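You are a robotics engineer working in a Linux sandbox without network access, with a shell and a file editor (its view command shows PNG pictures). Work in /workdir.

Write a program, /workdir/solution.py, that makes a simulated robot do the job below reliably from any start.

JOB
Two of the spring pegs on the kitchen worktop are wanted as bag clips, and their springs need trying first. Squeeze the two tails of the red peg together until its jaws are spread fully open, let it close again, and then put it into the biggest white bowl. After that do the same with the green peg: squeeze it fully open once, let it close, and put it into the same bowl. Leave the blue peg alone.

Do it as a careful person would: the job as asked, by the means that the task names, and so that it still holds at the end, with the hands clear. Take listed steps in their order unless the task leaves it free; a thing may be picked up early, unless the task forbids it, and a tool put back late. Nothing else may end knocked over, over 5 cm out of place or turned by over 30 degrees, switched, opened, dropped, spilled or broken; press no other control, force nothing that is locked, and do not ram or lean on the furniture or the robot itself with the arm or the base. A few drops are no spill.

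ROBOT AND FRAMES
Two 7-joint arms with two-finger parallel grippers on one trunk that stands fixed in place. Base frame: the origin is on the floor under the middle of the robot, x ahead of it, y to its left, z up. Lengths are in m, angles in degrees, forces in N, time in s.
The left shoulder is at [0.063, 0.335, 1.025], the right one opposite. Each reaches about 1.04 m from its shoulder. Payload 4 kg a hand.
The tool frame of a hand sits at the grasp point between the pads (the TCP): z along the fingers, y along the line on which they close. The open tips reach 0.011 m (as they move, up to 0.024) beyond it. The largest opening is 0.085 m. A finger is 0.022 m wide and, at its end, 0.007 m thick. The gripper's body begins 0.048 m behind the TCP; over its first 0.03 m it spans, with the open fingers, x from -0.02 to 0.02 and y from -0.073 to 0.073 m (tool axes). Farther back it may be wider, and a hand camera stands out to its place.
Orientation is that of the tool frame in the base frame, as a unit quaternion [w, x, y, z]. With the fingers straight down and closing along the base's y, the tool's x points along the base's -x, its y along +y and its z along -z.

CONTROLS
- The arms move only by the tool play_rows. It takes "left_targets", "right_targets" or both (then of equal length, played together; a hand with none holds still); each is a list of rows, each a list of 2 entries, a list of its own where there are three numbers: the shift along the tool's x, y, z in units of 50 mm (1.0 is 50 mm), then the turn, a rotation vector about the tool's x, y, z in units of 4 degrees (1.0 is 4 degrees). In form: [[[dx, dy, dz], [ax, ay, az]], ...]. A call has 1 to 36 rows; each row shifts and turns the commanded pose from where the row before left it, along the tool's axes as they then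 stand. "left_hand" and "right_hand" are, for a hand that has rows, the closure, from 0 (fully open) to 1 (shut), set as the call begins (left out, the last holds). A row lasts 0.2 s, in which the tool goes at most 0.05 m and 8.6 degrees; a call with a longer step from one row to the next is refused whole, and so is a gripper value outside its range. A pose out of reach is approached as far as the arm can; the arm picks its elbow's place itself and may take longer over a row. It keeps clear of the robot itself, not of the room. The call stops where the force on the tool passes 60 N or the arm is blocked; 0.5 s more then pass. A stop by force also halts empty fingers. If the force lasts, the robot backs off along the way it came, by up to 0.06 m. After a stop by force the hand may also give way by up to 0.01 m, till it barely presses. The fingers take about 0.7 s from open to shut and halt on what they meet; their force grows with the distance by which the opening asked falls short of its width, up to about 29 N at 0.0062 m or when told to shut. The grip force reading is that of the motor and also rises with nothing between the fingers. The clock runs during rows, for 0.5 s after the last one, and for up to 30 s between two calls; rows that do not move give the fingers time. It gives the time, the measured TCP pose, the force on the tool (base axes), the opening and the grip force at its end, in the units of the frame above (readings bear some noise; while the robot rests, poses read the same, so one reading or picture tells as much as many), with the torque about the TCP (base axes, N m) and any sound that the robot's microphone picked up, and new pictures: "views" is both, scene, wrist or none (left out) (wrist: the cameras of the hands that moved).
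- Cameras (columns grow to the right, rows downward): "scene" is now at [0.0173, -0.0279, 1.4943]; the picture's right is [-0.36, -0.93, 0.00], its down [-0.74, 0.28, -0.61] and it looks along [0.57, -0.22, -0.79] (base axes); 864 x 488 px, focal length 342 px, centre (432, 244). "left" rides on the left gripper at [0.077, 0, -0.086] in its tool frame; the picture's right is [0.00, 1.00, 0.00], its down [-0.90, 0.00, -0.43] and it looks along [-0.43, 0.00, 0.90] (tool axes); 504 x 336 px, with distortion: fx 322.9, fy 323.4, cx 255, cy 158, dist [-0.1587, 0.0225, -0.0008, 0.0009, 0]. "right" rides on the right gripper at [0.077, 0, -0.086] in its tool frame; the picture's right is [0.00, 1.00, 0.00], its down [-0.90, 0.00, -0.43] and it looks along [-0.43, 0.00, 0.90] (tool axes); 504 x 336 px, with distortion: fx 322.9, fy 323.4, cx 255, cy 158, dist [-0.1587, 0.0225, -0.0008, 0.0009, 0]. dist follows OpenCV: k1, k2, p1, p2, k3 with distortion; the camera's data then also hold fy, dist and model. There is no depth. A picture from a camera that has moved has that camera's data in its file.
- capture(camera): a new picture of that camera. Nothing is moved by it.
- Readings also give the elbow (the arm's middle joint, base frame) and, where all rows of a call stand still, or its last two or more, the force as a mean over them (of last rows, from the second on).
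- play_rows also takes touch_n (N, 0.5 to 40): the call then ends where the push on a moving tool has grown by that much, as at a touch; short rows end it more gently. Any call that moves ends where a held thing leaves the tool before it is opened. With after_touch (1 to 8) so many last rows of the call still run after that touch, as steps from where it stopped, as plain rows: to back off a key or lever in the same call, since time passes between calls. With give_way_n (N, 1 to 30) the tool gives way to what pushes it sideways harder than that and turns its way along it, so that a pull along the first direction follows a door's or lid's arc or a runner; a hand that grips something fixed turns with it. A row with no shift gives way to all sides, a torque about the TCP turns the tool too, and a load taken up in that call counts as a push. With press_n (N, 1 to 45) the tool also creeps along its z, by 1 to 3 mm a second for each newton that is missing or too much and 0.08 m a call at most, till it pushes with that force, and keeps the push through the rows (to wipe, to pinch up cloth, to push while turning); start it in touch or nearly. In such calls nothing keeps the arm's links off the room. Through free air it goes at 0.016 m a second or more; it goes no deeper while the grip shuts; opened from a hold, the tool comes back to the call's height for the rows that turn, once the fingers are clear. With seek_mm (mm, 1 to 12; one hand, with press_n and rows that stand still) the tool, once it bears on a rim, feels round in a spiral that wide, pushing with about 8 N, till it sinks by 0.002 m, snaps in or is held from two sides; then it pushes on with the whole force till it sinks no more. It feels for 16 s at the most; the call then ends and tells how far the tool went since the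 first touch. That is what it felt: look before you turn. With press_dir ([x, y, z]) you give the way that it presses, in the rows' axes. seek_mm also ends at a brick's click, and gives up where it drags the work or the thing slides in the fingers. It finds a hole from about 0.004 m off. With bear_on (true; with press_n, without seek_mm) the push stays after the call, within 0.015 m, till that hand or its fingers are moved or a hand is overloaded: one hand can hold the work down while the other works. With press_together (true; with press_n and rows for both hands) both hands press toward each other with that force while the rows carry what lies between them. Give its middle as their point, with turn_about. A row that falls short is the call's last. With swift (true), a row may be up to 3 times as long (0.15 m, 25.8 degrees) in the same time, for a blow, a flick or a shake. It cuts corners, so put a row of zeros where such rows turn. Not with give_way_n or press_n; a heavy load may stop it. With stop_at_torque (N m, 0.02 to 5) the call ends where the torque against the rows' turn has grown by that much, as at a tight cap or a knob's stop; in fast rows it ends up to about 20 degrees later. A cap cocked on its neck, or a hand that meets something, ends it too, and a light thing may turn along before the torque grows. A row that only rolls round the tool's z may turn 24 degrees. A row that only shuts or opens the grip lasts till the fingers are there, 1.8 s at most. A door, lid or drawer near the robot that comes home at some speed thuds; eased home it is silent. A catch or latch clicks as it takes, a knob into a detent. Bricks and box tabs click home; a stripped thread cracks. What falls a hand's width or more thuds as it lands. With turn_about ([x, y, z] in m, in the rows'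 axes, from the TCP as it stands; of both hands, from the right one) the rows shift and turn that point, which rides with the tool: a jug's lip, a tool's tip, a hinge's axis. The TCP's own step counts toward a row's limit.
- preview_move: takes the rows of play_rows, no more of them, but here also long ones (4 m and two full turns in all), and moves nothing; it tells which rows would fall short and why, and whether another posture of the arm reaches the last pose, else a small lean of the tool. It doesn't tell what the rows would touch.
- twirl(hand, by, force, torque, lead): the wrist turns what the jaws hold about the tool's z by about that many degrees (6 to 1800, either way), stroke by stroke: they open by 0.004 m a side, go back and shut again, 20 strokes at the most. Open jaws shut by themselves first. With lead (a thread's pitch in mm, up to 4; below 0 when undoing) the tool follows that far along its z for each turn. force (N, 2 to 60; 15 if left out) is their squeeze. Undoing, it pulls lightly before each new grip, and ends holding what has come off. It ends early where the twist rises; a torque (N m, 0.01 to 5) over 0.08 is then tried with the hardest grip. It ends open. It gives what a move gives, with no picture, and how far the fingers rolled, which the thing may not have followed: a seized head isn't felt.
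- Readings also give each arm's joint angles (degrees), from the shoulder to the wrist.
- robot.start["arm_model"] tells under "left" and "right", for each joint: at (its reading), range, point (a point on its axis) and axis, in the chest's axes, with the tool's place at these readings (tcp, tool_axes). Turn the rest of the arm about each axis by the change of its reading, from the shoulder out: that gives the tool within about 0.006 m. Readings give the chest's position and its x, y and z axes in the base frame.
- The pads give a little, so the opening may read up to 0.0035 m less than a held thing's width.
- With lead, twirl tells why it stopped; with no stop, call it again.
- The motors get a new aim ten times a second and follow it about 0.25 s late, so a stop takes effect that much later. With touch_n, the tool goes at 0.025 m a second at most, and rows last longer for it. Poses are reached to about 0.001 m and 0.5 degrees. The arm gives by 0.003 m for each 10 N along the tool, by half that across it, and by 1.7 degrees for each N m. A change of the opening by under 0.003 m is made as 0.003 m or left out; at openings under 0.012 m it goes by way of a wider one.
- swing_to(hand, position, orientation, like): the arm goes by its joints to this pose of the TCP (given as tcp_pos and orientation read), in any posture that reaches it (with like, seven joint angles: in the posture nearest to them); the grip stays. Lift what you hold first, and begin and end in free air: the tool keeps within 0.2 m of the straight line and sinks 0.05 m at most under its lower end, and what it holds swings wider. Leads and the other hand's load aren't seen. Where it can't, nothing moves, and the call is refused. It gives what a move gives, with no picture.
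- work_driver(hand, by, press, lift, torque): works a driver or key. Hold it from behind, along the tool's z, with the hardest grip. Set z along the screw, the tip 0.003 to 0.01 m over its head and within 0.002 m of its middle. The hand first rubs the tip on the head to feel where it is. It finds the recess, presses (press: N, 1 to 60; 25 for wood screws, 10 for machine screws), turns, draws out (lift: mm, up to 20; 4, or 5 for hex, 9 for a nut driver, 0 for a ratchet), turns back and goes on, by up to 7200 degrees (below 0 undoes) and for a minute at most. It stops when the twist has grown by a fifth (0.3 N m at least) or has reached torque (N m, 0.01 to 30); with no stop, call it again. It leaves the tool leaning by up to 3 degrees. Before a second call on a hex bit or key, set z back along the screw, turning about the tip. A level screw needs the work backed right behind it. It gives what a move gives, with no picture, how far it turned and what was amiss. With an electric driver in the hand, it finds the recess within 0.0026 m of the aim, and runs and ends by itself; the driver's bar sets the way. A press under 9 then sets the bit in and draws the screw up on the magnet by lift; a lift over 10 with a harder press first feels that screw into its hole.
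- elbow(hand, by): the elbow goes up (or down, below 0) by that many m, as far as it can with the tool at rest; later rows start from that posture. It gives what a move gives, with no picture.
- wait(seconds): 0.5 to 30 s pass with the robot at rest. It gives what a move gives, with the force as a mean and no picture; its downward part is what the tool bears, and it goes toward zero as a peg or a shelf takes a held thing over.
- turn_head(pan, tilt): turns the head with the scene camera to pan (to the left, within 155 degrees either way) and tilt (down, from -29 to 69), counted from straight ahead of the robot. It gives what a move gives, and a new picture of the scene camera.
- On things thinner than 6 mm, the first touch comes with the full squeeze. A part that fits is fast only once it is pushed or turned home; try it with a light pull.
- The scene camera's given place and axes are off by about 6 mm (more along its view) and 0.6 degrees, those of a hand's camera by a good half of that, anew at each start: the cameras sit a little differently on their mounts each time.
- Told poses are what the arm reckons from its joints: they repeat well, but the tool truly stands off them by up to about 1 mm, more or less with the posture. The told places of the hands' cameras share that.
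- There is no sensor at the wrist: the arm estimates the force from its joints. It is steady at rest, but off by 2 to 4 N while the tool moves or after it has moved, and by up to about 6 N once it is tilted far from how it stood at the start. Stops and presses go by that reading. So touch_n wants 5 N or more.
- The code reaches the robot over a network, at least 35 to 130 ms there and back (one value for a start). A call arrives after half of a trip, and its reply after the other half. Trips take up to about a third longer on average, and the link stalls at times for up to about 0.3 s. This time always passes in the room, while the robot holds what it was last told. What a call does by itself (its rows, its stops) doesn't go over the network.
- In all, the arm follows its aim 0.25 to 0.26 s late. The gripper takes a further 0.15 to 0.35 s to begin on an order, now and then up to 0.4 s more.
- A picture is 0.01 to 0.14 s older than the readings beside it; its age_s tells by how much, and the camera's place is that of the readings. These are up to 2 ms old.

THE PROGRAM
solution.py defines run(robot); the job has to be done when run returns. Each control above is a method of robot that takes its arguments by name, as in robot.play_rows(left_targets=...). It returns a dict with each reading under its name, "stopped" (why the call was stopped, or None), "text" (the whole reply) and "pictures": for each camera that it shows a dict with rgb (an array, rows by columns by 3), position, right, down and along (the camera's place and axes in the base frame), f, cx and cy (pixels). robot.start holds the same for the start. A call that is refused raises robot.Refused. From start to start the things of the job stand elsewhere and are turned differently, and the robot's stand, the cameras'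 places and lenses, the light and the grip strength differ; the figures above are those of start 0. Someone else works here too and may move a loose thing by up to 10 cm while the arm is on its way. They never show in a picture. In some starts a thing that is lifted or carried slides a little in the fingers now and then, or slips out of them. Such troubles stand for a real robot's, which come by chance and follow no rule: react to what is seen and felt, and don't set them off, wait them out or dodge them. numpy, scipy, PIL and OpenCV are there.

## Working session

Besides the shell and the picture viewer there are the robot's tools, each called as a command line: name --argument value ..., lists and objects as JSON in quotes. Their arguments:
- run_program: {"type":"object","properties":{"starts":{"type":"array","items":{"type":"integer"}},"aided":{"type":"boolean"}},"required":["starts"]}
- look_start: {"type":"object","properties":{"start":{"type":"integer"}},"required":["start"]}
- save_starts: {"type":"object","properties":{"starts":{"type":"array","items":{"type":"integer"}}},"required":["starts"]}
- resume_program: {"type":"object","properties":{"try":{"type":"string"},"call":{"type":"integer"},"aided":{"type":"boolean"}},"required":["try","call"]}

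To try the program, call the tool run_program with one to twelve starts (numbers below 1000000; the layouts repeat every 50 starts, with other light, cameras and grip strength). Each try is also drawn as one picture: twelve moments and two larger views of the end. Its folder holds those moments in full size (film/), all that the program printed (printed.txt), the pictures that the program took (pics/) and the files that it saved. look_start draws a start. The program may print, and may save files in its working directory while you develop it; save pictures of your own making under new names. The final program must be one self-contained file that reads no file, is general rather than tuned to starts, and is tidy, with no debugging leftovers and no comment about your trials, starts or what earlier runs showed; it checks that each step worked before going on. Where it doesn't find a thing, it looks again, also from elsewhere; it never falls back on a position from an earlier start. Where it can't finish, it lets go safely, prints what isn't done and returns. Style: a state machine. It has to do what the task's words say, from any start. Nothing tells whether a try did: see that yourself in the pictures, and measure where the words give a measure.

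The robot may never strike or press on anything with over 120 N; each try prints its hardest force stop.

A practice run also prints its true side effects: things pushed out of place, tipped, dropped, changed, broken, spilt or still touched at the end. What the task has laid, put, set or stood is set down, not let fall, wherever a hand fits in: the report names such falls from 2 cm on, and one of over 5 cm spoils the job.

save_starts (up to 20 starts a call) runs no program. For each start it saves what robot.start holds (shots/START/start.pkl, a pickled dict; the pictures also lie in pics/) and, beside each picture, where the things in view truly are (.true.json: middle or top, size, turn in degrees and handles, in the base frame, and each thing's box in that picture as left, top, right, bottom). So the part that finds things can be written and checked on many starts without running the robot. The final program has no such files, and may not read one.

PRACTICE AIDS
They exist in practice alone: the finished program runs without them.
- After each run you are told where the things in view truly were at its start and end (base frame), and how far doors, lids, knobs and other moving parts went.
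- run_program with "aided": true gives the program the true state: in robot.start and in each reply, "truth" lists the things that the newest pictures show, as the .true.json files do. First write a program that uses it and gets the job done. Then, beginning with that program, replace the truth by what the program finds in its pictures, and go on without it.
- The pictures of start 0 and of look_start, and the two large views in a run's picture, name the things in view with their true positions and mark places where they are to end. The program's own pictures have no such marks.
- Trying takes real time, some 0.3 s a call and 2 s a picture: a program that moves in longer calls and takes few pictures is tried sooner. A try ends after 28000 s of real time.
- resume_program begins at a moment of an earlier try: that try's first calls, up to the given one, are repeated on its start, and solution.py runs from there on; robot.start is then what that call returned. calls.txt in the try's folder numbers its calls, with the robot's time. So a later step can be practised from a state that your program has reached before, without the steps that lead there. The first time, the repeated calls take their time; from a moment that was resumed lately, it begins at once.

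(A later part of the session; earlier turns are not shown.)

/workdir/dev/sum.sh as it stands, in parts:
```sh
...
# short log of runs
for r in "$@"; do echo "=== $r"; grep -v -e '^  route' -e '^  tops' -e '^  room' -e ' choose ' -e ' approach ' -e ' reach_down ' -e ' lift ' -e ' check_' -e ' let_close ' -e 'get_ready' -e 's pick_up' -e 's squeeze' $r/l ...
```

```bash
cd /workdir && python3 dev/brief.py runs/022_*
```

```text
=== runs/022_start16 
[14s SURVEY] 
 put_aside l a-11 t10 p40 r0 cl18.7 @0.74,-0.03,-64 d1 b#2(0.91,0.7) g13.3 aside l a-11 t0 p40 r0 cl20.9 @0.65,0.09,-40 d0 
 squeeze l a32 t0 p0 r0 cl23.5 @0.65,0.09,-42 d1 b#6(0.88,2.0) SQ(9.6,11.9,v0.35) 
 put_in_bowl l a-11 t0 p10 r0 cl20.5 @0.65,0.09,-42 d1 b#10(0.91,1.1) g14.3 down l a-11 t0 p10 r0 cl7.5 d1 
 squeeze r a32 t-180 p0 r0 cl21.7 @0.60,0.02,-49 d1 b#14(0.90,1.7) SQ(9.6,24.1,v0.91) 
 put_in_bowl r a-11 t0 p0 r0 cl27.8 @0.60,0.02,-49 d1 b#18(0.78,1.1) g14.3 down r a-11 t0 p0 r0 cl8.9 d8!
=== runs/022_start17 
[14s SURVEY] 
 squeeze r a32 t-180 p35 r-6 cl7.2 @0.72,0.10,-141 d0 b#2(0.92,0.5) SQ(8.6,19.1,v0.83) 
 put_in_bowl r a-11 t-180 p25 r0 cl24.7 @0.72,0.10,-140 d1 b#6(0.91,0.2) g14.0 down r a-11 t-180 p25 r0 cl10.3 d1 
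 squeeze l a32 t0 p20 r0 cl24.3 @0.66,0.04,3 d1 b#10(0.90,2.7) SQ(10.1,11.7,v0.34) 
 put_in_bowl l a-11 t0 p5 r0 cl33.9 @0.66,0.04,4 d0 b#14(0.85,1.8) g14.4 down l a-11 t0 p5 r0 cl7.1 d9!
=== runs/022_start18 
[14s SURVEY] 
 squeeze r a32 t-180 p15 r0 cl23.8 @0.81,-0.10,-169 d1 b#2(0.91,0.7) SQ(9.9,21.3,v0.91) 
 put_in_bowl r a-11 t-180 p45 r0 cl7.3 @0.81,-0.10,-169 LOOK(True,23) d1 b#7(0.86,1.4) g14.1 down r a-11 t-180 p30 r0 cl10.4 down r a-11 t-180 p30 r0 cl10.4 d2 
 squeeze l a32 t-180 p0 r0 cl32.7 @0.57,0.13,51 d1 b#12(0.89,0.5) SQ(9.5,21.6,v0.87) 
 put_in_bowl r a-11 t0 p0 r0 cl33.8 @0.57,0.13,52 d2 b#16(0.80,0.7) g14.4 down r a-11 t0 p0 r0 cl7.9 d7!
=== runs/022_start19 
[14s SURVEY] 
 put_aside l a4 t-90 p10 r0 cl19.7 @0.64,0.03,9 d1 b#2(0.90,1.6) g62.0 aside l a4 t-90 p10 r0 cl29.2 @0.62,0.09,120 d1 
 squeeze l a32 t-180 p0 r0 cl34.4 @0.62,0.09,120 d1 b#6(0.91,1.2) SQ(9.9,21.4,v0.87) 
 put_in_bowl l a-11 t-180 p10 r0 cl33.7 @0.62,0.09,120 d1 b#10(0.90,1.3) g14.0 down l a-11 t-180 p10 r0 cl9.0 d0 
 put_aside l a-11 t-150 p10 r0 cl15.6 @0.78,0.20,160 LOOK(True,26) 
[136s SURVEY] 
 put_aside l a-11 t-160 p10 r0 cl12.4 @0.77,0.19,159 LOOK(True,49) d1 b#17(0.81,1.7) g14.0 aside l a-11 t-180 p10 r0 cl34.0 @0.62,0.09,160 d72!LEFT 
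 roll_over l a4 t90 p0 r0 cl27.3 @0.59,0.09,-170 BACK d0 b#21(0.96,1.1) g62.9 aside l a4 t90 p60 r0 cl16.0 @0.61,0.10,-80 d0 
 squeeze r a32 t-180 p0 r0 cl34.4 @0.62,0.09,-89 d0 b#25(0.90,0.5) SQ(9.7,22.5,v0.88) 
 put_in_bowl r a-11 t-180 p10 r0 cl33.7 @0.62,0.09,-90 d1 b#29(0.88,0.5) g14.4 down r a-11 t-180 p10 r0 cl10.0 d8!
=== runs/022_start2 
[14s SURVEY] 
 squeeze l a32 t-180 p20 r0 cl17.6 @0.73,0.22,-157 d1 b#2(0.91,0.4) SQ(9.9,21.8,v0.91) 
 put_in_bowl l a-11 t-180 p35 r6 cl7.1 @0.73,0.22,-157 d1 b#6(0.90,0.8) g13.4 down l a-11 t-180 p30 r0 cl10.8 d1 
 squeeze l a32 t-180 p20 r0 cl21.1 @0.73,0.13,106 d1 b#10(0.88,0.5) SQ(9.9,22.3,v0.92) 
 put_in_bowl l a-11 t-180 p30 r0 cl11.9 @0.73,0.13,106 d1 b#14(0.00,0.0) !! the green peg is not between the fingers 
[130s SURVEY] 
 put_aside l a4 t-90 p30 r0 cl-0.2 @0.78,0.17,93 d0 b#16(0.85,1.8) g62.1 aside l a4 t-90 p30 r0 cl33.3 @0.64,0.04,40 d0 
 put_in_bowl r a-11 t0 p0 r0 cl33.8 @0.65,0.04,40 d0 b#20(0.84,0.7) g14.1 down r a-11 t0 p0 r0 cl9.0 d8!
=== runs/022_start57 
[14s SURVEY] 
 put_aside r a-11 t20 p60 r0 cl10.5 @0.82,0.23,48 d1 b#2(0.85,1.4) g12.7 aside r a-11 t0 p60 r0 cl13.8 @0.66,0.09,20 d2 LOOK(True,12) 
 squeeze l a32 t0 p0 r0 cl34.4 @0.66,0.10,24 d0 b#7(0.90,1.5) SQ(9.6,13.2,v0.33) 
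 put_in_bowl r a-11 t0 p10 r0 cl33.7 @0.66,0.09,24 d1 b#11(0.91,1.7) g14.3 down r a-11 t0 p10 r0 cl7.8 d1 LOOK(True,15) 
 squeeze l a32 t-180 p0 r0 cl16.6 @0.56,0.28,98 d1 b#16(0.87,0.4) SQ(9.9,21.9,v0.88) 
 put_aside l a4 t-98 p10 r0 cl12.1 @0.56,0.28,99 d0 b#20(0.82,0.9) g63.2 aside l a4 t-98 p10 r0 cl39.0 @0.66,0.09,120 d1 
 put_in_bowl l a-11 t-180 p25 r0 cl30.9 @0.66,0.09,120 d1 b#24(0.89,0.7) g14.0 down l a-11 t-180 p25 r0 cl10.3 d8!
```

```bash
cd /workdir && grep -n -e 'bowl' -e route runs/022_start18/log.txt | sed 's/ joints.*//' | cut -c1-220 | head -24; ls runs/022_start18/film runs/022_start1[89]/sur* runs/022_start57/sur*; ls runs/022_start18/pics/*.png | xargs -n1 basename | sed 's/.png//' | tr '\n' ' '
```

```text
8:  route [[0.75, -0.11, 1.02, 15.0, 3.0, 11.0]]
9:  look ok=True surprise=0 bowl [ 0.62   -0.1563] 0.87 red (0.8092,-0.1018) yaw -169.4 spr 0.0 fit 0.96
17:  look ok=True surprise=0 bowl [ 0.62   -0.1563] 0.87 red (0.8092,-0.1014) yaw -169.0 spr 0.0 fit 0.96
19:  put_in_bowl: right a-11 t-180 p45 r0 o24 slant1.0 cl7.3 worth-14.9 (0.8092,-0.1014) yaw -169.0 spr 0.0 fit 0.96 [0.811, -0.101, 0.935, 44.181, 8.548, 10.95]
21:  route [[0.75, -0.11, 1.0, 44.0, 9.0, 11.0]]
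22:  look ok=True surprise=23 bowl [ 0.62   -0.1563] 0.87 red (0.8093,-0.1017) yaw -169.2 spr 0.0 fit 0.96
29:85s put_in_bowl red
31:  route [[0.75, -0.11, 1.07, 44.0, 9.0, 11.0], [0.57, -0.2, 1.07, 23.0, 19.0, 40.0], [0.58, -0.19, 1.04, 23.0, 19.0, 40.0]]
32:  look ok=True surprise=0 bowl [ 0.6151 -0.1634] 0.78 red None
33:90s put_in_bowl red
35:  route [[0.57, -0.18, 1.04, 28.0, 10.0, 20.0]]
36:  look ok=True surprise=0 bowl [ 0.6151 -0.1634] 0.78 red None
38:104s check_bowl red
39:  look ok=True surprise=0 bowl [ 0.6151 -0.1634] 0.78 red None
43:  route [[0.36, -0.44, 1.2, 10.0, -0.0, -0.0]]
44:  route [[0.59, 0.16, 1.02, -0.0, 0.0, -129.0]]
45:  look ok=True surprise=3 bowl [ 0.6151 -0.1634] 0.78 green (0.5729,0.1316) yaw 51.5 spr 0.0 fit 0.91
53:  look ok=True surprise=6 bowl [ 0.6151 -0.1634] 0.78 green (0.5725,0.1323) yaw 52.4 spr 0.0 fit 0.91
55:  put_in_bowl: right a-11 t0 p0 r0 o27 slant1.0 cl33.8 worth9.7 (0.5725,0.1323) yaw 52.4 spr 0.0 fit 0.91 [0.566, 0.124, 0.935, 0.0, -0.0, 52.364]
57:  route [[0.36, 0.44, 1.2, 10.0, 0.0, 0.0]]
58:  route [[0.57, 0.12, 1.02, 3.0, 3.0, 52.0]]
59:  look ok=True surprise=0 bowl [ 0.6151 -0.1634] 0.78 green (0.5717,0.1316) yaw 52.4 spr 0.0 fit 0.89
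66:154s put_in_bowl green
68:  route [[0.61, -0.18, 1.05, 0.0, -0.0, 80.0]]
runs/022_start18/sur6.png
runs/022_start19/sur14.png
runs/022_start19/sur16.png
runs/022_start57/sur14.png
runs/022_start57/sur5.png

runs/022_start18/film:
00_0s.png
01_14s.png
02_31s.png
03_43s.png
04_60s.png
05_79s.png
06_90s.png
07_110s.png
08_123s.png
09_136s.png
10_165s.png
11_176s.png
000_left 000_right 000_scene 005_left 006_left 007_left 009_left 010_left 011_left 013_left 015_right 017_right 018_right 019_right 021_right 022_right 023_right 030_right 034_right 036_right 040_right 044_right 048_right 055_right 059_right 066_right 074_left 078_left 081_left 085_left 093_right 097_right 104_right 110_right 
```

```bash
cd /workdir && wc -l src/*.py && cat src/a_base.py src/b_view.py
```

```text
  111 src/a_base.py
  129 src/b_view.py
  124 src/c_pegs.py
  190 src/d_map.py
  270 src/e_plan.py
  117 src/f_arm.py
  362 src/g_job.py
 1303 total
"""Try the springs of the red and the green peg, then put both into the biggest white bowl.

The hand cameras survey the worktop. The pegs and the bowl are fitted with shape models, and
everything else becomes a height map by carving away the space through which bare worktop is
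seen. Grasps and paths are chosen against that map. A state machine (class Job) does the steps
and checks each of them before it goes on.

A pose is an array (x, y, z, lean_x, lean_y, spin): the place of the TCP, the lean of the
fingers from straight down toward the base's x and y, and the heading of the tool's x (degrees).
"""
import functools
import itertools
from dataclasses import dataclass, replace

import cv2
import numpy as np
from scipy import ndimage, optimize
from scipy.spatial.transform import Rotation

WORKTOP_Z = 0.91
UP = np.array([0.0, 0.0, 1.0])
SIDE = {"left": 1, "right": -1}

# A peg is two levers, each a flat piece with this outline. Its x runs from the pivot toward the
# tails. It lies on its side, with the pivot upright, unless a fall has rolled it onto its back.
LEVER = np.array([(-0.0275, 0.0042), (0.0345, 0.0110), (0.0345, 0.0087), (0.002, 0.0), (-0.0275, 0.0)])
PEG_HEIGHT = 0.011
PEG_MIDDLE = 0.0035
FULL_SPREAD = 24.0

# Round things: the colour, radius and height of the top to look for, and the discs (radius,
# height) that the thing fills. White vessels are measured, starting from the sizes listed.
STEAMER = ("grey", 0.112, 0.165), ((0.113, 0.175), (0.08, 0.2), (0.025, 0.22))
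BOTTLE = ("yellow", 0.017, 0.169), ((0.029, 0.13), (0.02, 0.175))
VESSEL_SIZES = (0.085, 0.07), (0.042, 0.033), (0.042, 0.085), (0.06, 0.055)
BOWL_FLOOR_RADIUS, BOWL_FLOOR_HEIGHT = 0.03, 0.007
LOW_THINGS, TALL_THINGS = 0.035, 0.42

# The gripper.
FULL_OPENING = 0.085
PAD_HALF_WIDTH = 0.011
PAD_THICKNESS = 0.007
WRIST_BEHIND_TCP = 0.3095

# The left arm; the right one is its mirror image.
SHOULDER = np.array([0.06, 0.332, 1.025])
UPPER_ARM, FOREARM, WRIST_REACH = 0.4208, 0.3143, 0.726


# ---------------------------------------------------------------------------------- geometry

def heading(degrees):
    return np.array([np.cos(np.radians(degrees)), np.sin(np.radians(degrees)), 0.0])


def wrap(degrees):
    return (degrees + 180.0) % 360.0 - 180.0


def lean_rotation(lean):
    lean = np.radians(lean)
    return Rotation.from_rotvec(np.stack([lean[..., 1], -lean[..., 0], 0 * lean[..., 0]], -1))


def attitude(pose):
    """The tool's rotation at a pose, or at each of an array of poses."""
    pose = np.asarray(pose, float)
    turns = np.stack([np.full_like(pose[..., 5], 180.0), pose[..., 5]], -1)
    return lean_rotation(pose[..., 3:5]) * Rotation.from_euler("xz", turns, degrees=True)


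def to_pose(position, rotation):
    fingers = rotation.apply([0, 0, 1])
    angle = np.degrees(np.arccos(np.clip(-fingers[..., 2:], -1, 1)))
    lean = angle * fingers[..., :2] / (np.linalg.norm(fingers[..., :2], axis=-1, keepdims=True) + 1e-12)
    x_axis = lean_rotation(lean).inv().apply(rotation.apply([1, 0, 0]))
    spin = np.degrees(np.arctan2(x_axis[..., 1:2], x_axis[..., :1]))
    return np.concatenate([position, lean, spin], -1)


def measured_pose(reply, hand):
    w, x, y, z = reply[hand + "_orientation"]
    return to_pose(np.array(reply[hand + "_tcp_pos"], float), Rotation.from_quat([x, y, z, w]))


def tip_reach(opening):
    """How far the fingertips stand beyond the TCP; they swing forward as they close."""
    return np.sqrt(0.0575 ** 2 - (opening / 2 - 0.0057) ** 2) - 0.033


@functools.cache
def hand_balls(opening):
    """The hand and wrist as balls (x, y, z, radius) in the tool's frame."""
    tip, half = tip_reach(opening), opening / 2
    balls = []
    for side in (-1, 1):
        for x in (-0.0075, 0.0, 0.0075):
            balls += [(x, side * (half + 0.0035), tip - back, 0.004) for back in (0.0035, 0.012, 0.022, 0.032)]
            balls += [(0.8 * x, side * (half + 0.0095), tip - back, 0.005) for back in (0.011, 0.021, 0.031)]
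        for x in (-0.008, 0.008):
            balls += [(x, side * (half + 0.010), tip - 0.045, 0.012), (x, side * (half / 2 + 0.015), -0.045, 0.012)]
        for part in np.linspace(0, 1, 4):
            balls.append((0, side * ((half + 0.022) * (1 - part) + 0.054 * part),
                          (tip - 0.048) * (1 - part) - 0.066 * part, 0.013))
        balls.append((0, side * 0.022, -0.075, 0.024))
    balls += [(0, 0, z, 0.040) for z in (-0.115, -0.14, -0.17, -0.20, -0.23)]
    balls += [(0, 0, -0.27, 0.055), (0, 0, -WRIST_BEHIND_TCP, 0.062)]
    balls += [(0.078, 0, -0.097, 0.022), (0.05, 0, -0.11, 0.012)]
    balls += [(0.056, y, -0.149, 0.022) for y in (-0.03, 0.0, 0.03)]
    return np.array(balls)


# ------------------------------------------------------------------------------------ vision

def sample(image, pixels, outside=0.0):
    """Bilinear values of an image at an array of (column, row)."""
    where = np.moveaxis(pixels[..., ::-1], -1, 0)
    return ndimage.map_coordinates(image, where, order=1, cval=outside)


def disc(radius):
    return cv2.getStructuringElement(cv2.MORPH_ELLIPSE, (2 * radius + 1,) * 2)


def ramp(values, low, high):
    return np.clip((values - low) / (high - low), 0, 1)


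class View:
    """A picture with its geometry, and with its colours sorted out against the worktop's wood."""

    def __init__(self, reply, camera, mount_error=(0, 0, 0)):
        picture = reply["pictures"][camera]
        self.camera = camera
        self.rgb = np.asarray(picture["rgb"])
        self.shape = self.rgb.shape[:2]
        self.position = np.array(picture["position"], float)
        self.axes = np.array([picture["right"], picture["down"], picture["along"]], float)
        self.focal = np.array([picture["f"], picture.get("fy", picture["f"])])
        self.centre = np.array([picture["cx"], picture["cy"]]) - 0.5
        self.distortion = np.array(picture.get("dist", np.zeros(5)), float)
        self.unhidden = np.ones(self.shape, np.uint8)
        if camera in SIDE:
            pose = measured_pose(reply, camera)
            self.tcp, self.tool, self.opening = pose[:3], attitude(pose), reply[camera + "_width"]
            self.position += self.tool.apply(mount_error)
            self._hide_fingers()
        self._sort_colours()

    def _hide_fingers(self):
        half, tip = self.opening / 2, tip_reach(self.opening)
        for side in (-1, 1):
            for box in (((-0.012, 0.012), (half - 0.001, half + 0.008), (tip + 0.001, tip - 0.04)),
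                        ((-0.012, 0.012), (half, half + 0.015), (tip - 0.005, tip - 0.04)),
                        ((-0.02, 0.02), (half - 0.002, half + 0.036), (tip - 0.034, tip - 0.06)),
                        ((-0.015, 0.015), (half + 0.02, 0.075), (tip - 0.046, -0.07))):
                corners = np.array(list(itertools.product(*box))) * (1, side, 1)
                outline = cv2.convexHull(np.int32(self.project(self.from_tool(corners))))
                cv2.fillConvexPoly(self.unhidden, outline, 0)

    def _sort_colours(self):
        log = np.log(cv2.GaussianBlur(self.rgb.astype(np.float32), (0, 0), 0.8) + 8)
        light = log.mean(2)
        warmth = log[..., 0] - log[..., 2]
        tint = (log[..., 0] + log[..., 2]) / 2 - log[..., 1]
        brown = (warmth > 0.38) & (warmth < 1.1) & (abs(tint + 0.05) < 0.12) & (light > 3.9) & (self.unhidden > 0)
        wood = [np.median(a[brown]) for a in (light, warmth, tint)] if brown.mean() > 0.02 else (4.8, 0.58, -0.05)
        light, warmth, tint = light - wood[0], warmth - wood[1], tint - wood[2]
        shade_free = warmth + 0.25 * np.maximum(light, -0.2)
        bare = (shade_free > -0.15) & (shade_free < 0.3) & (abs(tint) < 0.06) & (light > -1.3)
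        bare = cv2.morphologyEx(np.uint8(bare), cv2.MORPH_CLOSE, disc(1)) & self.unhidden
        self.wood = cv2.morphologyEx(bare, cv2.MORPH_OPEN, disc(6))
        steps = [ndimage.gaussian_filter(warmth, 1.0, order=order) for order in ((0, 1), (1, 0))]
        self.outlines = np.uint8(np.hypot(*steps) > 0.06)
        redness, blueness = warmth / 2 + tint, tint - warmth / 2
        pink = ramp(tint, 0.09, 0.2) * (warmth > -0.45) * (light > -0.15)
        pale_green = ramp(-tint, 0.09, 0.2) * (warmth < -0.25) * (light > -0.15)
        self.colour = {"red": np.maximum(ramp(redness, 0.2, 0.7) * (tint > 0.1), pink),
                       "green": np.maximum(ramp(-redness, 0.3, 0.8) * (tint < -0.1), pale_green) * (blueness < 0.15),
                       "blue": ramp(blueness, 0.42, 0.8) * (tint > -0.2),
                       "yellow": ramp(-blueness, 0.25, 0.55) * (abs(redness - 0.15) < 0.35) * (light > -0.6),
                       "white": ramp(-warmth, 0.17, 0.33) * (light > -0.35) * (abs(tint) < 0.15) * (warmth > -0.95),
                       "grey": ramp(-warmth, 0.2, 0.4) * (abs(tint) < 0.15) * (warmth > -0.95)}

    def project(self, points):
        """Pixels of base-frame points; points far out of view land outside the picture."""
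        local = (points - self.position) @ self.axes.T
        depth = np.maximum(local[..., 2], 1e-3)
        x, y = np.clip(local[..., 0] / depth, -1.3, 1.3), np.clip(local[..., 1] / depth, -1.0, 1.0)
        k1, k2, p1, p2, k3 = self.distortion
        r2 = x * x + y * y
        scale = 1 + r2 * (k1 + r2 * (k2 + r2 * k3))
        bent = np.stack([x * scale + 2 * p1 * x * y + p2 * (r2 + 2 * x * x),
                         y * scale + 2 * p2 * x * y + p1 * (r2 + 2 * y * y)], -1)
        return bent * self.focal + self.centre

    def on_level(self, pixels, z):
        """Where the rays through these pixels meet the level z."""
        flat = ((np.asarray(pixels, float) - self.centre) / self.focal).reshape(-1, 1, 2)
        flat = cv2.undistortPointsIter(flat, np.eye(3), self.distortion, None, None,
                                       (cv2.TERM_CRITERIA_COUNT, 15, 0))[:, 0]
        rays = np.c_[flat, np.ones(len(flat))] @ self.axes
        points = self.position + rays * ((z - self.position[2]) / np.minimum(rays[:, 2:], -0.05))
        return points.reshape(np.shape(pixels)[:-1] + (3,))

    def lookup(self, image, points):
        """The image's values where these points show; 0 for those outside the picture."""
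        column, row = np.moveaxis(np.rint(self.project(points)).astype(int), -1, 0)
        inside = (column >= 0) & (column < self.shape[1]) & (row >= 0) & (row < self.shape[0])
        return image[row * inside, column * inside] * inside

    def from_tool(self, points):
        return self.tcp + self.tool.apply(points)


def mount_error(views):
    """The shift of a hand camera on its mount (tool axes), from the outline of the open pads."""
    view = views[0]
    light = np.mean([np.log(v.rgb.mean(2) + 20.0) for v in views], 0)
    half, tip = view.opening / 2, tip_reach(view.opening) - 0.001
    far, near, steps = -0.0106, 0.0086, np.linspace(0.1, 0.9, 14)[:, None]
    edges = []
    for side in (-1, 1):
        corners = np.array([(far, half, tip - 0.03), (far, half, tip), (near, half, tip),
                            (near, half + 0.006, tip)]) * (1, side, 1)
        for a, b in zip(corners, corners[1:]):
            edges.append(view.from_tool((a + steps * (b - a))[::side]))
    edges = np.array(edges)

    def contrast(shift, blur):
        pixels = view.project(edges - view.tool.apply(shift)[..., None, None, :])
        along = pixels[..., -1:, :] - pixels[..., :1, :]
        outward = along[..., ::-1] * (-1, 1) / np.linalg.norm(along, axis=-1, keepdims=True)
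        return (sample(light, pixels + blur * outward) - sample(light, pixels - blur * outward)).mean((-1, -2))

    best = np.zeros(3)
    for span, blur in ((0.012, 3.0), (0.003, 1.5), (0.001, 1.0)):
        shifts = best + np.array(list(itertools.product(np.linspace(-span, span, 13), repeat=3)))
        best = shifts[np.argmax(-contrast(shifts, blur))]
    return best
```

```bash
cd /workdir && cat src/c_pegs.py src/d_map.py
```

```text
@dataclass
class Peg:
    """A peg: its pivot, the heading of its tails, its jaws' angle and how well it fits the pictures."""
    pivot: np.ndarray
    yaw: float
    on_back: bool = False
    spread: float = 0.0
    fit: float = 1.0

    def place(self, points):
        """Base-frame places of points (x, y, height) given in the peg's frame."""
        cos, sin, _ = heading(self.yaw)
        return points @ np.array([[cos, sin, 0], [-sin, cos, 0], [0, 0, 1]]) + (*self.pivot, WORKTOP_Z)

    def levers(self):
        """The corners of its two levers."""
        cos, sin, _ = heading(self.spread / 2)
        x, y = np.tile(LEVER @ [[cos, -sin], [sin, cos]], (2, 1)).T
        x, y, z = np.array([x, x]), np.array([y, -y]), np.repeat([[0.002, PEG_HEIGHT]] * 2, len(LEVER), 1)
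        if self.on_back:
            y, z = z - 0.0065, y + np.interp(x, *LEVER[:2].T)
        return self.place(np.stack([x, y, z], -1))

    def shift_from(self, other):
        """The farthest that any part of it lies from where the other has it."""
        return np.linalg.norm(self.levers() - other.levers(), axis=-1).max()


class PegPatch:
    """A view's colour round one place, laid flat on the level of a peg's top."""
    CELL, SIZE, Z = 0.0005, 200, WORKTOP_Z + PEG_HEIGHT

    def __init__(self, view, colour, centre, in_sight=None):
        self.camera, self.origin = view.position, np.asarray(centre[:2]) - self.CELL * self.SIZE / 2
        steps = np.arange(self.SIZE) * self.CELL
        x, y = np.meshgrid(self.origin[0] + steps, self.origin[1] + steps)
        points = np.stack([x, y, np.full_like(x, self.Z)], -1)
        pixels = np.float32(view.project(points))
        self.valid = np.float32(cv2.remap(view.unhidden, pixels, None, cv2.INTER_NEAREST))
        if in_sight is not None:
            self.valid *= in_sight[cell_of(points)]
        self.seen = cv2.remap(np.float32(view.colour[colour]), pixels, None, cv2.INTER_LINEAR) * self.valid

    def draw(self, peg):
        """The peg's silhouette in this patch."""
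        rays = peg.levers() - self.camera
        flat = self.camera[:2] + rays[..., :2] * (self.Z - self.camera[2]) / rays[..., 2:]
        image = np.zeros((self.SIZE, self.SIZE), np.uint8)
        for corners in np.int32((flat - self.origin) / self.CELL * 16):
            cv2.fillConvexPoly(image, cv2.convexHull(corners), 255, cv2.LINE_8, 4)
        return cv2.GaussianBlur(np.float32(image) / 255, (0, 0), 1.5)

    def compare(self, peg):
        """How alike the picture and the drawn peg are (0 to 1), and what part of the peg is in view."""
        whole = self.draw(peg)
        drawn, nearby = whole * self.valid, self.seen * (cv2.blur(whole, (25, 25)) > 1e-3)
        alike = (drawn * nearby).sum() / np.sqrt((drawn ** 2).sum() * (nearby ** 2).sum() + 1.0)
        return float(alike), float(drawn.sum() / (whole.sum() + 1.0))


def fit_peg(patch, guess, free=3):
    """Fit a peg's place and heading (free=3), or the spread of its jaws too (free=4)."""
    def moved(change):
        change = np.r_[change, np.zeros(4 - free)]
        return replace(guess, pivot=guess.pivot + change[:2] / 1000, yaw=wrap(guess.yaw + change[2]),
                       spread=guess.spread + change[3])

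    best = optimize.minimize(
        lambda p: -patch.compare(moved(p))[0], np.zeros(free), method="Nelder-Mead",
        options={"initial_simplex": np.r_[np.zeros((1, free)), np.diag([2.0, 2.0, 4.0, 6.0][:free])],
                 "xatol": 0.15, "fatol": 2e-3})
    return replace(moved(best.x), fit=-best.fun)


def pegs_in(view, colour):
    """Pegs of this colour that show whole in one view, the best first."""
    mask = cv2.morphologyEx(np.uint8(view.colour[colour] > 0.4) & view.unhidden, cv2.MORPH_CLOSE, disc(3))
    count, labels, stats, _ = cv2.connectedComponentsWithStats(mask)
    found = []
    for label in range(1, count):
        if not 25 < stats[label, cv2.CC_STAT_AREA] < 12000:
            continue
        points = view.on_level(np.argwhere(labels == label)[:, ::-1], WORKTOP_Z + 0.008)[:, :2]
        middle = points.mean(0)
        axes = np.linalg.svd(points - middle, full_matrices=False)[2]
        length, width = np.ptp((points - middle) @ axes.T, axis=0)
        if not (0.048 < length < 0.085 and width < 0.036):
            continue
        patch = PegPatch(view, colour, middle)
        yaw = np.degrees(np.arctan2(axes[0, 1], axes[0, 0]))
        guesses = [Peg(middle, yaw + turn, on_back) for turn in (0, 180) for on_back in (False, True)]
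        peg = max((fit_peg(patch, guess) for guess in guesses), key=lambda p: p.fit)
        if peg.fit > 0.75 and patch.compare(peg)[1] > 0.8:
            found.append(peg)
    return sorted(found, key=lambda p: -p.fit)


def find_peg(views, colour):
    """The peg of this colour that the views agree on best, or None."""
    found = [peg for view in views for peg in pegs_in(view, colour)]
    best, most = None, 1.2
    while found:
        first = max(found, key=lambda p: p.fit)
        alike = [p for p in found if p.shift_from(first) < 0.01]
        found = [p for p in found if p.shift_from(first) >= 0.01]
        peg = replace(first, pivot=np.median([p.pivot for p in alike], 0),
                      yaw=first.yaw + np.median([wrap(p.yaw - first.yaw) for p in alike]))
        scores = np.array([PegPatch(view, colour, peg.pivot).compare(peg)[0] for view in views])
        support = ramp(scores, 0.55, 1.0).sum()
        if support > most:
            best, most = replace(peg, fit=support), support
    return best


def refind_peg(view, colour, peg, in_sight):
    """The peg as a closer view shows it: as it was if it is hidden, None if it is gone."""
    patch = PegPatch(view, colour, peg.pivot, in_sight)
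    if patch.compare(peg)[1] < 0.5:
        return peg
    peg = fit_peg(patch, peg)
    better = [p for p in pegs_in(view, colour) if p.fit > max(peg.fit + 0.02, 0.85)] if peg.fit < 0.92 else []
    return better[0] if better else peg if peg.fit > 0.8 else None


# ------------------------------------------------------------------------------------- the map

CELL = 0.0025
GRID_X, GRID_Y = np.arange(0.36, 1.08, CELL), np.arange(-0.52, 0.56, CELL)
GRID = np.stack(np.meshgrid(GRID_X, GRID_Y, indexing="ij"), -1)


def level(height):
    """The map's cells as points at this height over the worktop."""
    return np.dstack([GRID, np.full(GRID.shape[:2], WORKTOP_Z + height)])


def cell_of(points):
    """The index of the map's cell under each point."""
    cell = np.clip(np.rint((points[..., :2] - GRID[0, 0]) / CELL).astype(int), 0, np.array(GRID.shape[:2]) - 1)
    return cell[..., 0], cell[..., 1]


def share_of(views, colour, height):
    """For each cell at this height, the share of the views that show the colour there."""
    points = level(height)
    shown = sum(v.lookup(v.colour[colour] * v.unhidden, points) for v in views)
    return shown / (sum(v.lookup(v.unhidden, points).astype(float) for v in views) + 0.7)


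@dataclass
class Rim:
    """A level circle: the rim of a bowl or the edge of a lid."""
    centre: np.ndarray
    radius: float
    height: float
    fit: float = 0.0

    def ring(self, outward=0.0):
        angles = np.linspace(0, 2 * np.pi, 60, endpoint=False)
        circle = np.c_[np.cos(angles), np.sin(angles)] * (self.radius + outward)
        return np.c_[circle + self.centre, np.full(60, WORKTOP_Z + self.height)]

    def radii(self):
        """The distance of each of the map's cells from the middle."""
        return np.linalg.norm(GRID - self.centre, axis=-1)


def rim_contrast(views, colour, rim, gap):
    """How much more of the colour there is just inside a rim than just outside, where it shows."""
    total = count = 0.0
    rings = np.array([rim.ring(-gap), rim.ring(gap)])
    for view in views:
        pixels = view.project(rings)
        shows = sample(view.unhidden, pixels).min(0)
        inner, outer = sample(view.colour[colour], pixels)
        total += shows @ (inner - outer)
        count += shows.sum()
    return total / (count + 5)


def fit_rim(views, colour, guess, free=4):
    """Fit a rim's middle (free=2), or its middle, radius and height (free=4)."""
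    def moved(change):
        change = np.r_[change, np.zeros(4 - free)]
        return Rim(rim.centre + change[:2], rim.radius + change[2], rim.height + change[3])

    rim = guess
    views = [v for v in views if v.lookup(v.unhidden, guess.ring()).any()]
    for gap in (0.007, 0.003):
        best = optimize.minimize(
            lambda p: -rim_contrast(views, colour, moved(p), gap), np.zeros(free), method="Nelder-Mead",
            options={"initial_simplex": np.r_[np.zeros((1, free)), np.eye(free) * gap * 1.5],
                     "xatol": 4e-4, "fatol": 2e-3})
        rim = moved(best.x)
    rim.fit = -best.fun
    return rim


def find_rim(views, colour, radius, height, where, free=2):
    """The round top of this colour and about this size that fits best, with its middle in where."""
    inner, outer = np.pad(disc(round(radius / CELL)), 5), disc(round(radius / CELL) + 5)
    kernel = inner / inner.sum() - 0.5 * (outer > inner) / (outer > inner).sum()
    match = cv2.filter2D(share_of(views, colour, height), -1, kernel) * where
    return fit_rim(views, colour, Rim(GRID[np.unravel_index(match.argmax(), match.shape)], radius, height), free)


def find_white_vessels(views, where):
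    """The white bowls and cups, the biggest first."""
    vessels = []
    for radius, height in VESSEL_SIZES:
        rim = find_rim(views, "white", radius, height, where, free=4)
        if rim.fit > 0.3 and 0.015 < rim.height < 0.12 and 0.03 < rim.radius < 0.11:
            vessels.append(rim)
            where = where & (rim.radii() > rim.radius + 0.03)
    return sorted(vessels, key=lambda rim: -rim.radius)


def find_worktop(views):
    """The cells of the worktop: the hull of those where wood is seen."""
    wood = sum(v.lookup(v.wood, level(0)).astype(int) for v in views) > 0
    labels = ndimage.label(wood)[0]
    cells = np.argwhere(labels == np.bincount(labels[wood]).argmax())
    hull = cv2.fillConvexPoly(np.zeros(wood.shape, np.uint8), cv2.convexHull(np.int32(cells[:, ::-1])), 1)
    return cv2.erode(hull, disc(3)) > 0


def uncarved(views, cells, height, least=1):
    """Those of the cells where no view sees bare wood through this height, without small specks."""
    points = level(height)[cells]
    left = cells.copy()
    left[cells] = sum(v.lookup(v.wood, points).astype(int) for v in views) == 0
    return cv2.morphologyEx(np.uint8(left), cv2.MORPH_OPEN, disc(least)) > 0


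def grown(cells, by):
    return cv2.dilate(np.uint8(cells), disc(round(by / CELL))) > 0


def peg_cells(peg):
    outline = cv2.convexHull(np.int32((peg.levers()[..., :2].reshape(-1, 2) - GRID[0, 0])[:, ::-1] / CELL * 16))
    return cv2.fillConvexPoly(np.zeros(GRID.shape[:2], np.uint8), outline, 255, cv2.LINE_AA, 4) > 200


class Obstacles:
    """Distances to what stands in a height map."""

    def __init__(self, heights):
        heights = np.where(heights > PEG_HEIGHT, np.ceil(heights / 0.005 - 1e-6) * 0.005, heights)
        self.tops = np.unique(heights[heights > 0])
        self.plans = np.stack([ndimage.distance_transform_edt(heights < top) * CELL - CELL / 2 for top in self.tops], -1)
        self.plans = np.float32(np.maximum(self.plans, 0))

    def distance(self, points):
        above = np.maximum(np.float32(points[..., 2:] - WORKTOP_Z) - np.float32(self.tops), 0)
        return np.sqrt((self.plans[cell_of(points)] ** 2 + above ** 2).min(-1))


class Room:
    """What stands on the worktop: the pegs, the biggest white bowl, and a height map of the rest."""

    def __init__(self, views):
        self.worktop = find_worktop(views)
        self.pegs = {colour: find_peg(views, colour) for colour in ("red", "green", "blue")}
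        steamer, bottle = (find_rim(views, *top, self.worktop) for top, _ in (STEAMER, BOTTLE))
        vessels = find_white_vessels(views, grown(self.worktop, 0.05) & (steamer.radii() > steamer.radius))
        self.bowl = vessels[0] if vessels else None
        self.complete = bool(vessels) and min(steamer.fit, bottle.fit) > 0.25
        self.tops = steamer, bottle, vessels

        low = uncarved(views, self.worktop, PEG_HEIGHT)
        for rim in vessels:
            low &= rim.radii() > rim.radius + 0.015
        for peg in filter(None, self.pegs.values()):
            low &= ~grown(peg_cells(peg), 0.01)
        tall = uncarved(views, uncarved(views, low, 0.12), 0.22, least=8)
        handles = uncarved(views, steamer.radii() < steamer.radius + 0.03, steamer.height - 0.01)
        parts = [(low, LOW_THINGS), (grown(tall, 0.01), TALL_THINGS), (handles, steamer.height)]
        parts += [(rim.radii() < rim.radius, rim.height) for rim in vessels[1:]]
        for rim, (_, discs) in ((steamer, STEAMER), (bottle, BOTTLE)):
            parts += [(rim.radii() < radius, height) for radius, height in discs]
        self.heights = np.max([cells * height for cells, height in parts], 0)

    def height_map(self, pegs=()):
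        """The heights of the bowl (hollow, in five steps), these pegs and all the rest."""
        radii = self.bowl.radii()
        wall = np.ceil(np.interp(radii, [BOWL_FLOOR_RADIUS + 0.015, self.bowl.radius], [0, 5])) / 5
        parts = [self.heights, wall * self.bowl.height * (radii < self.bowl.radius)]
        return np.max(parts + [peg_cells(peg) * PEG_HEIGHT * (1 + peg.on_back) for peg in pegs], 0)

    def obstacles(self, without=None):
        """Everything but the peg of that colour."""
        return Obstacles(self.height_map([peg for colour, peg in self.pegs.items() if peg and colour != without]))

    def in_sight(self, view):
        """The cells that the view shows with nothing but pegs in the way."""
        cells = view.lookup(view.unhidden, level(0)) > 0
        ground = level(0)[cells]
        rays = ground + np.linspace(0.001, 0.95, 60)[:, None, None] * (view.position - ground)
        heights = np.maximum(self.heights, self.bowl.height * (self.bowl.radii() < self.bowl.radius))
        cells[cells] = (WORKTOP_Z + cv2.dilate(heights, disc(2))[cell_of(rays)] < rays[..., 2]).all(0)
        return cells

    def surprises(self, view, in_sight):
        """The cells that the map has bare, and where the view shows the outline of something but a peg."""
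        pegs = np.uint8(sum(view.colour[colour] for colour in self.pegs) > 0.3)
        outlines = view.outlines & (cv2.dilate(pegs | (view.unhidden == 0), disc(9)) == 0)
        return in_sight & ~grown(~self.worktop, 0.02) & (view.lookup(outlines, level(0)) > 0)

    def in_bowl(self, view, colour):
        """Whether the view shows a peg of this colour on the bottom of the bowl."""
        points = level(0.015)[self.bowl.radii() < 0.6 * self.bowl.radius]
        return view.lookup(view.colour[colour] * view.unhidden, points).sum() * CELL ** 2 > 1.5e-4
```

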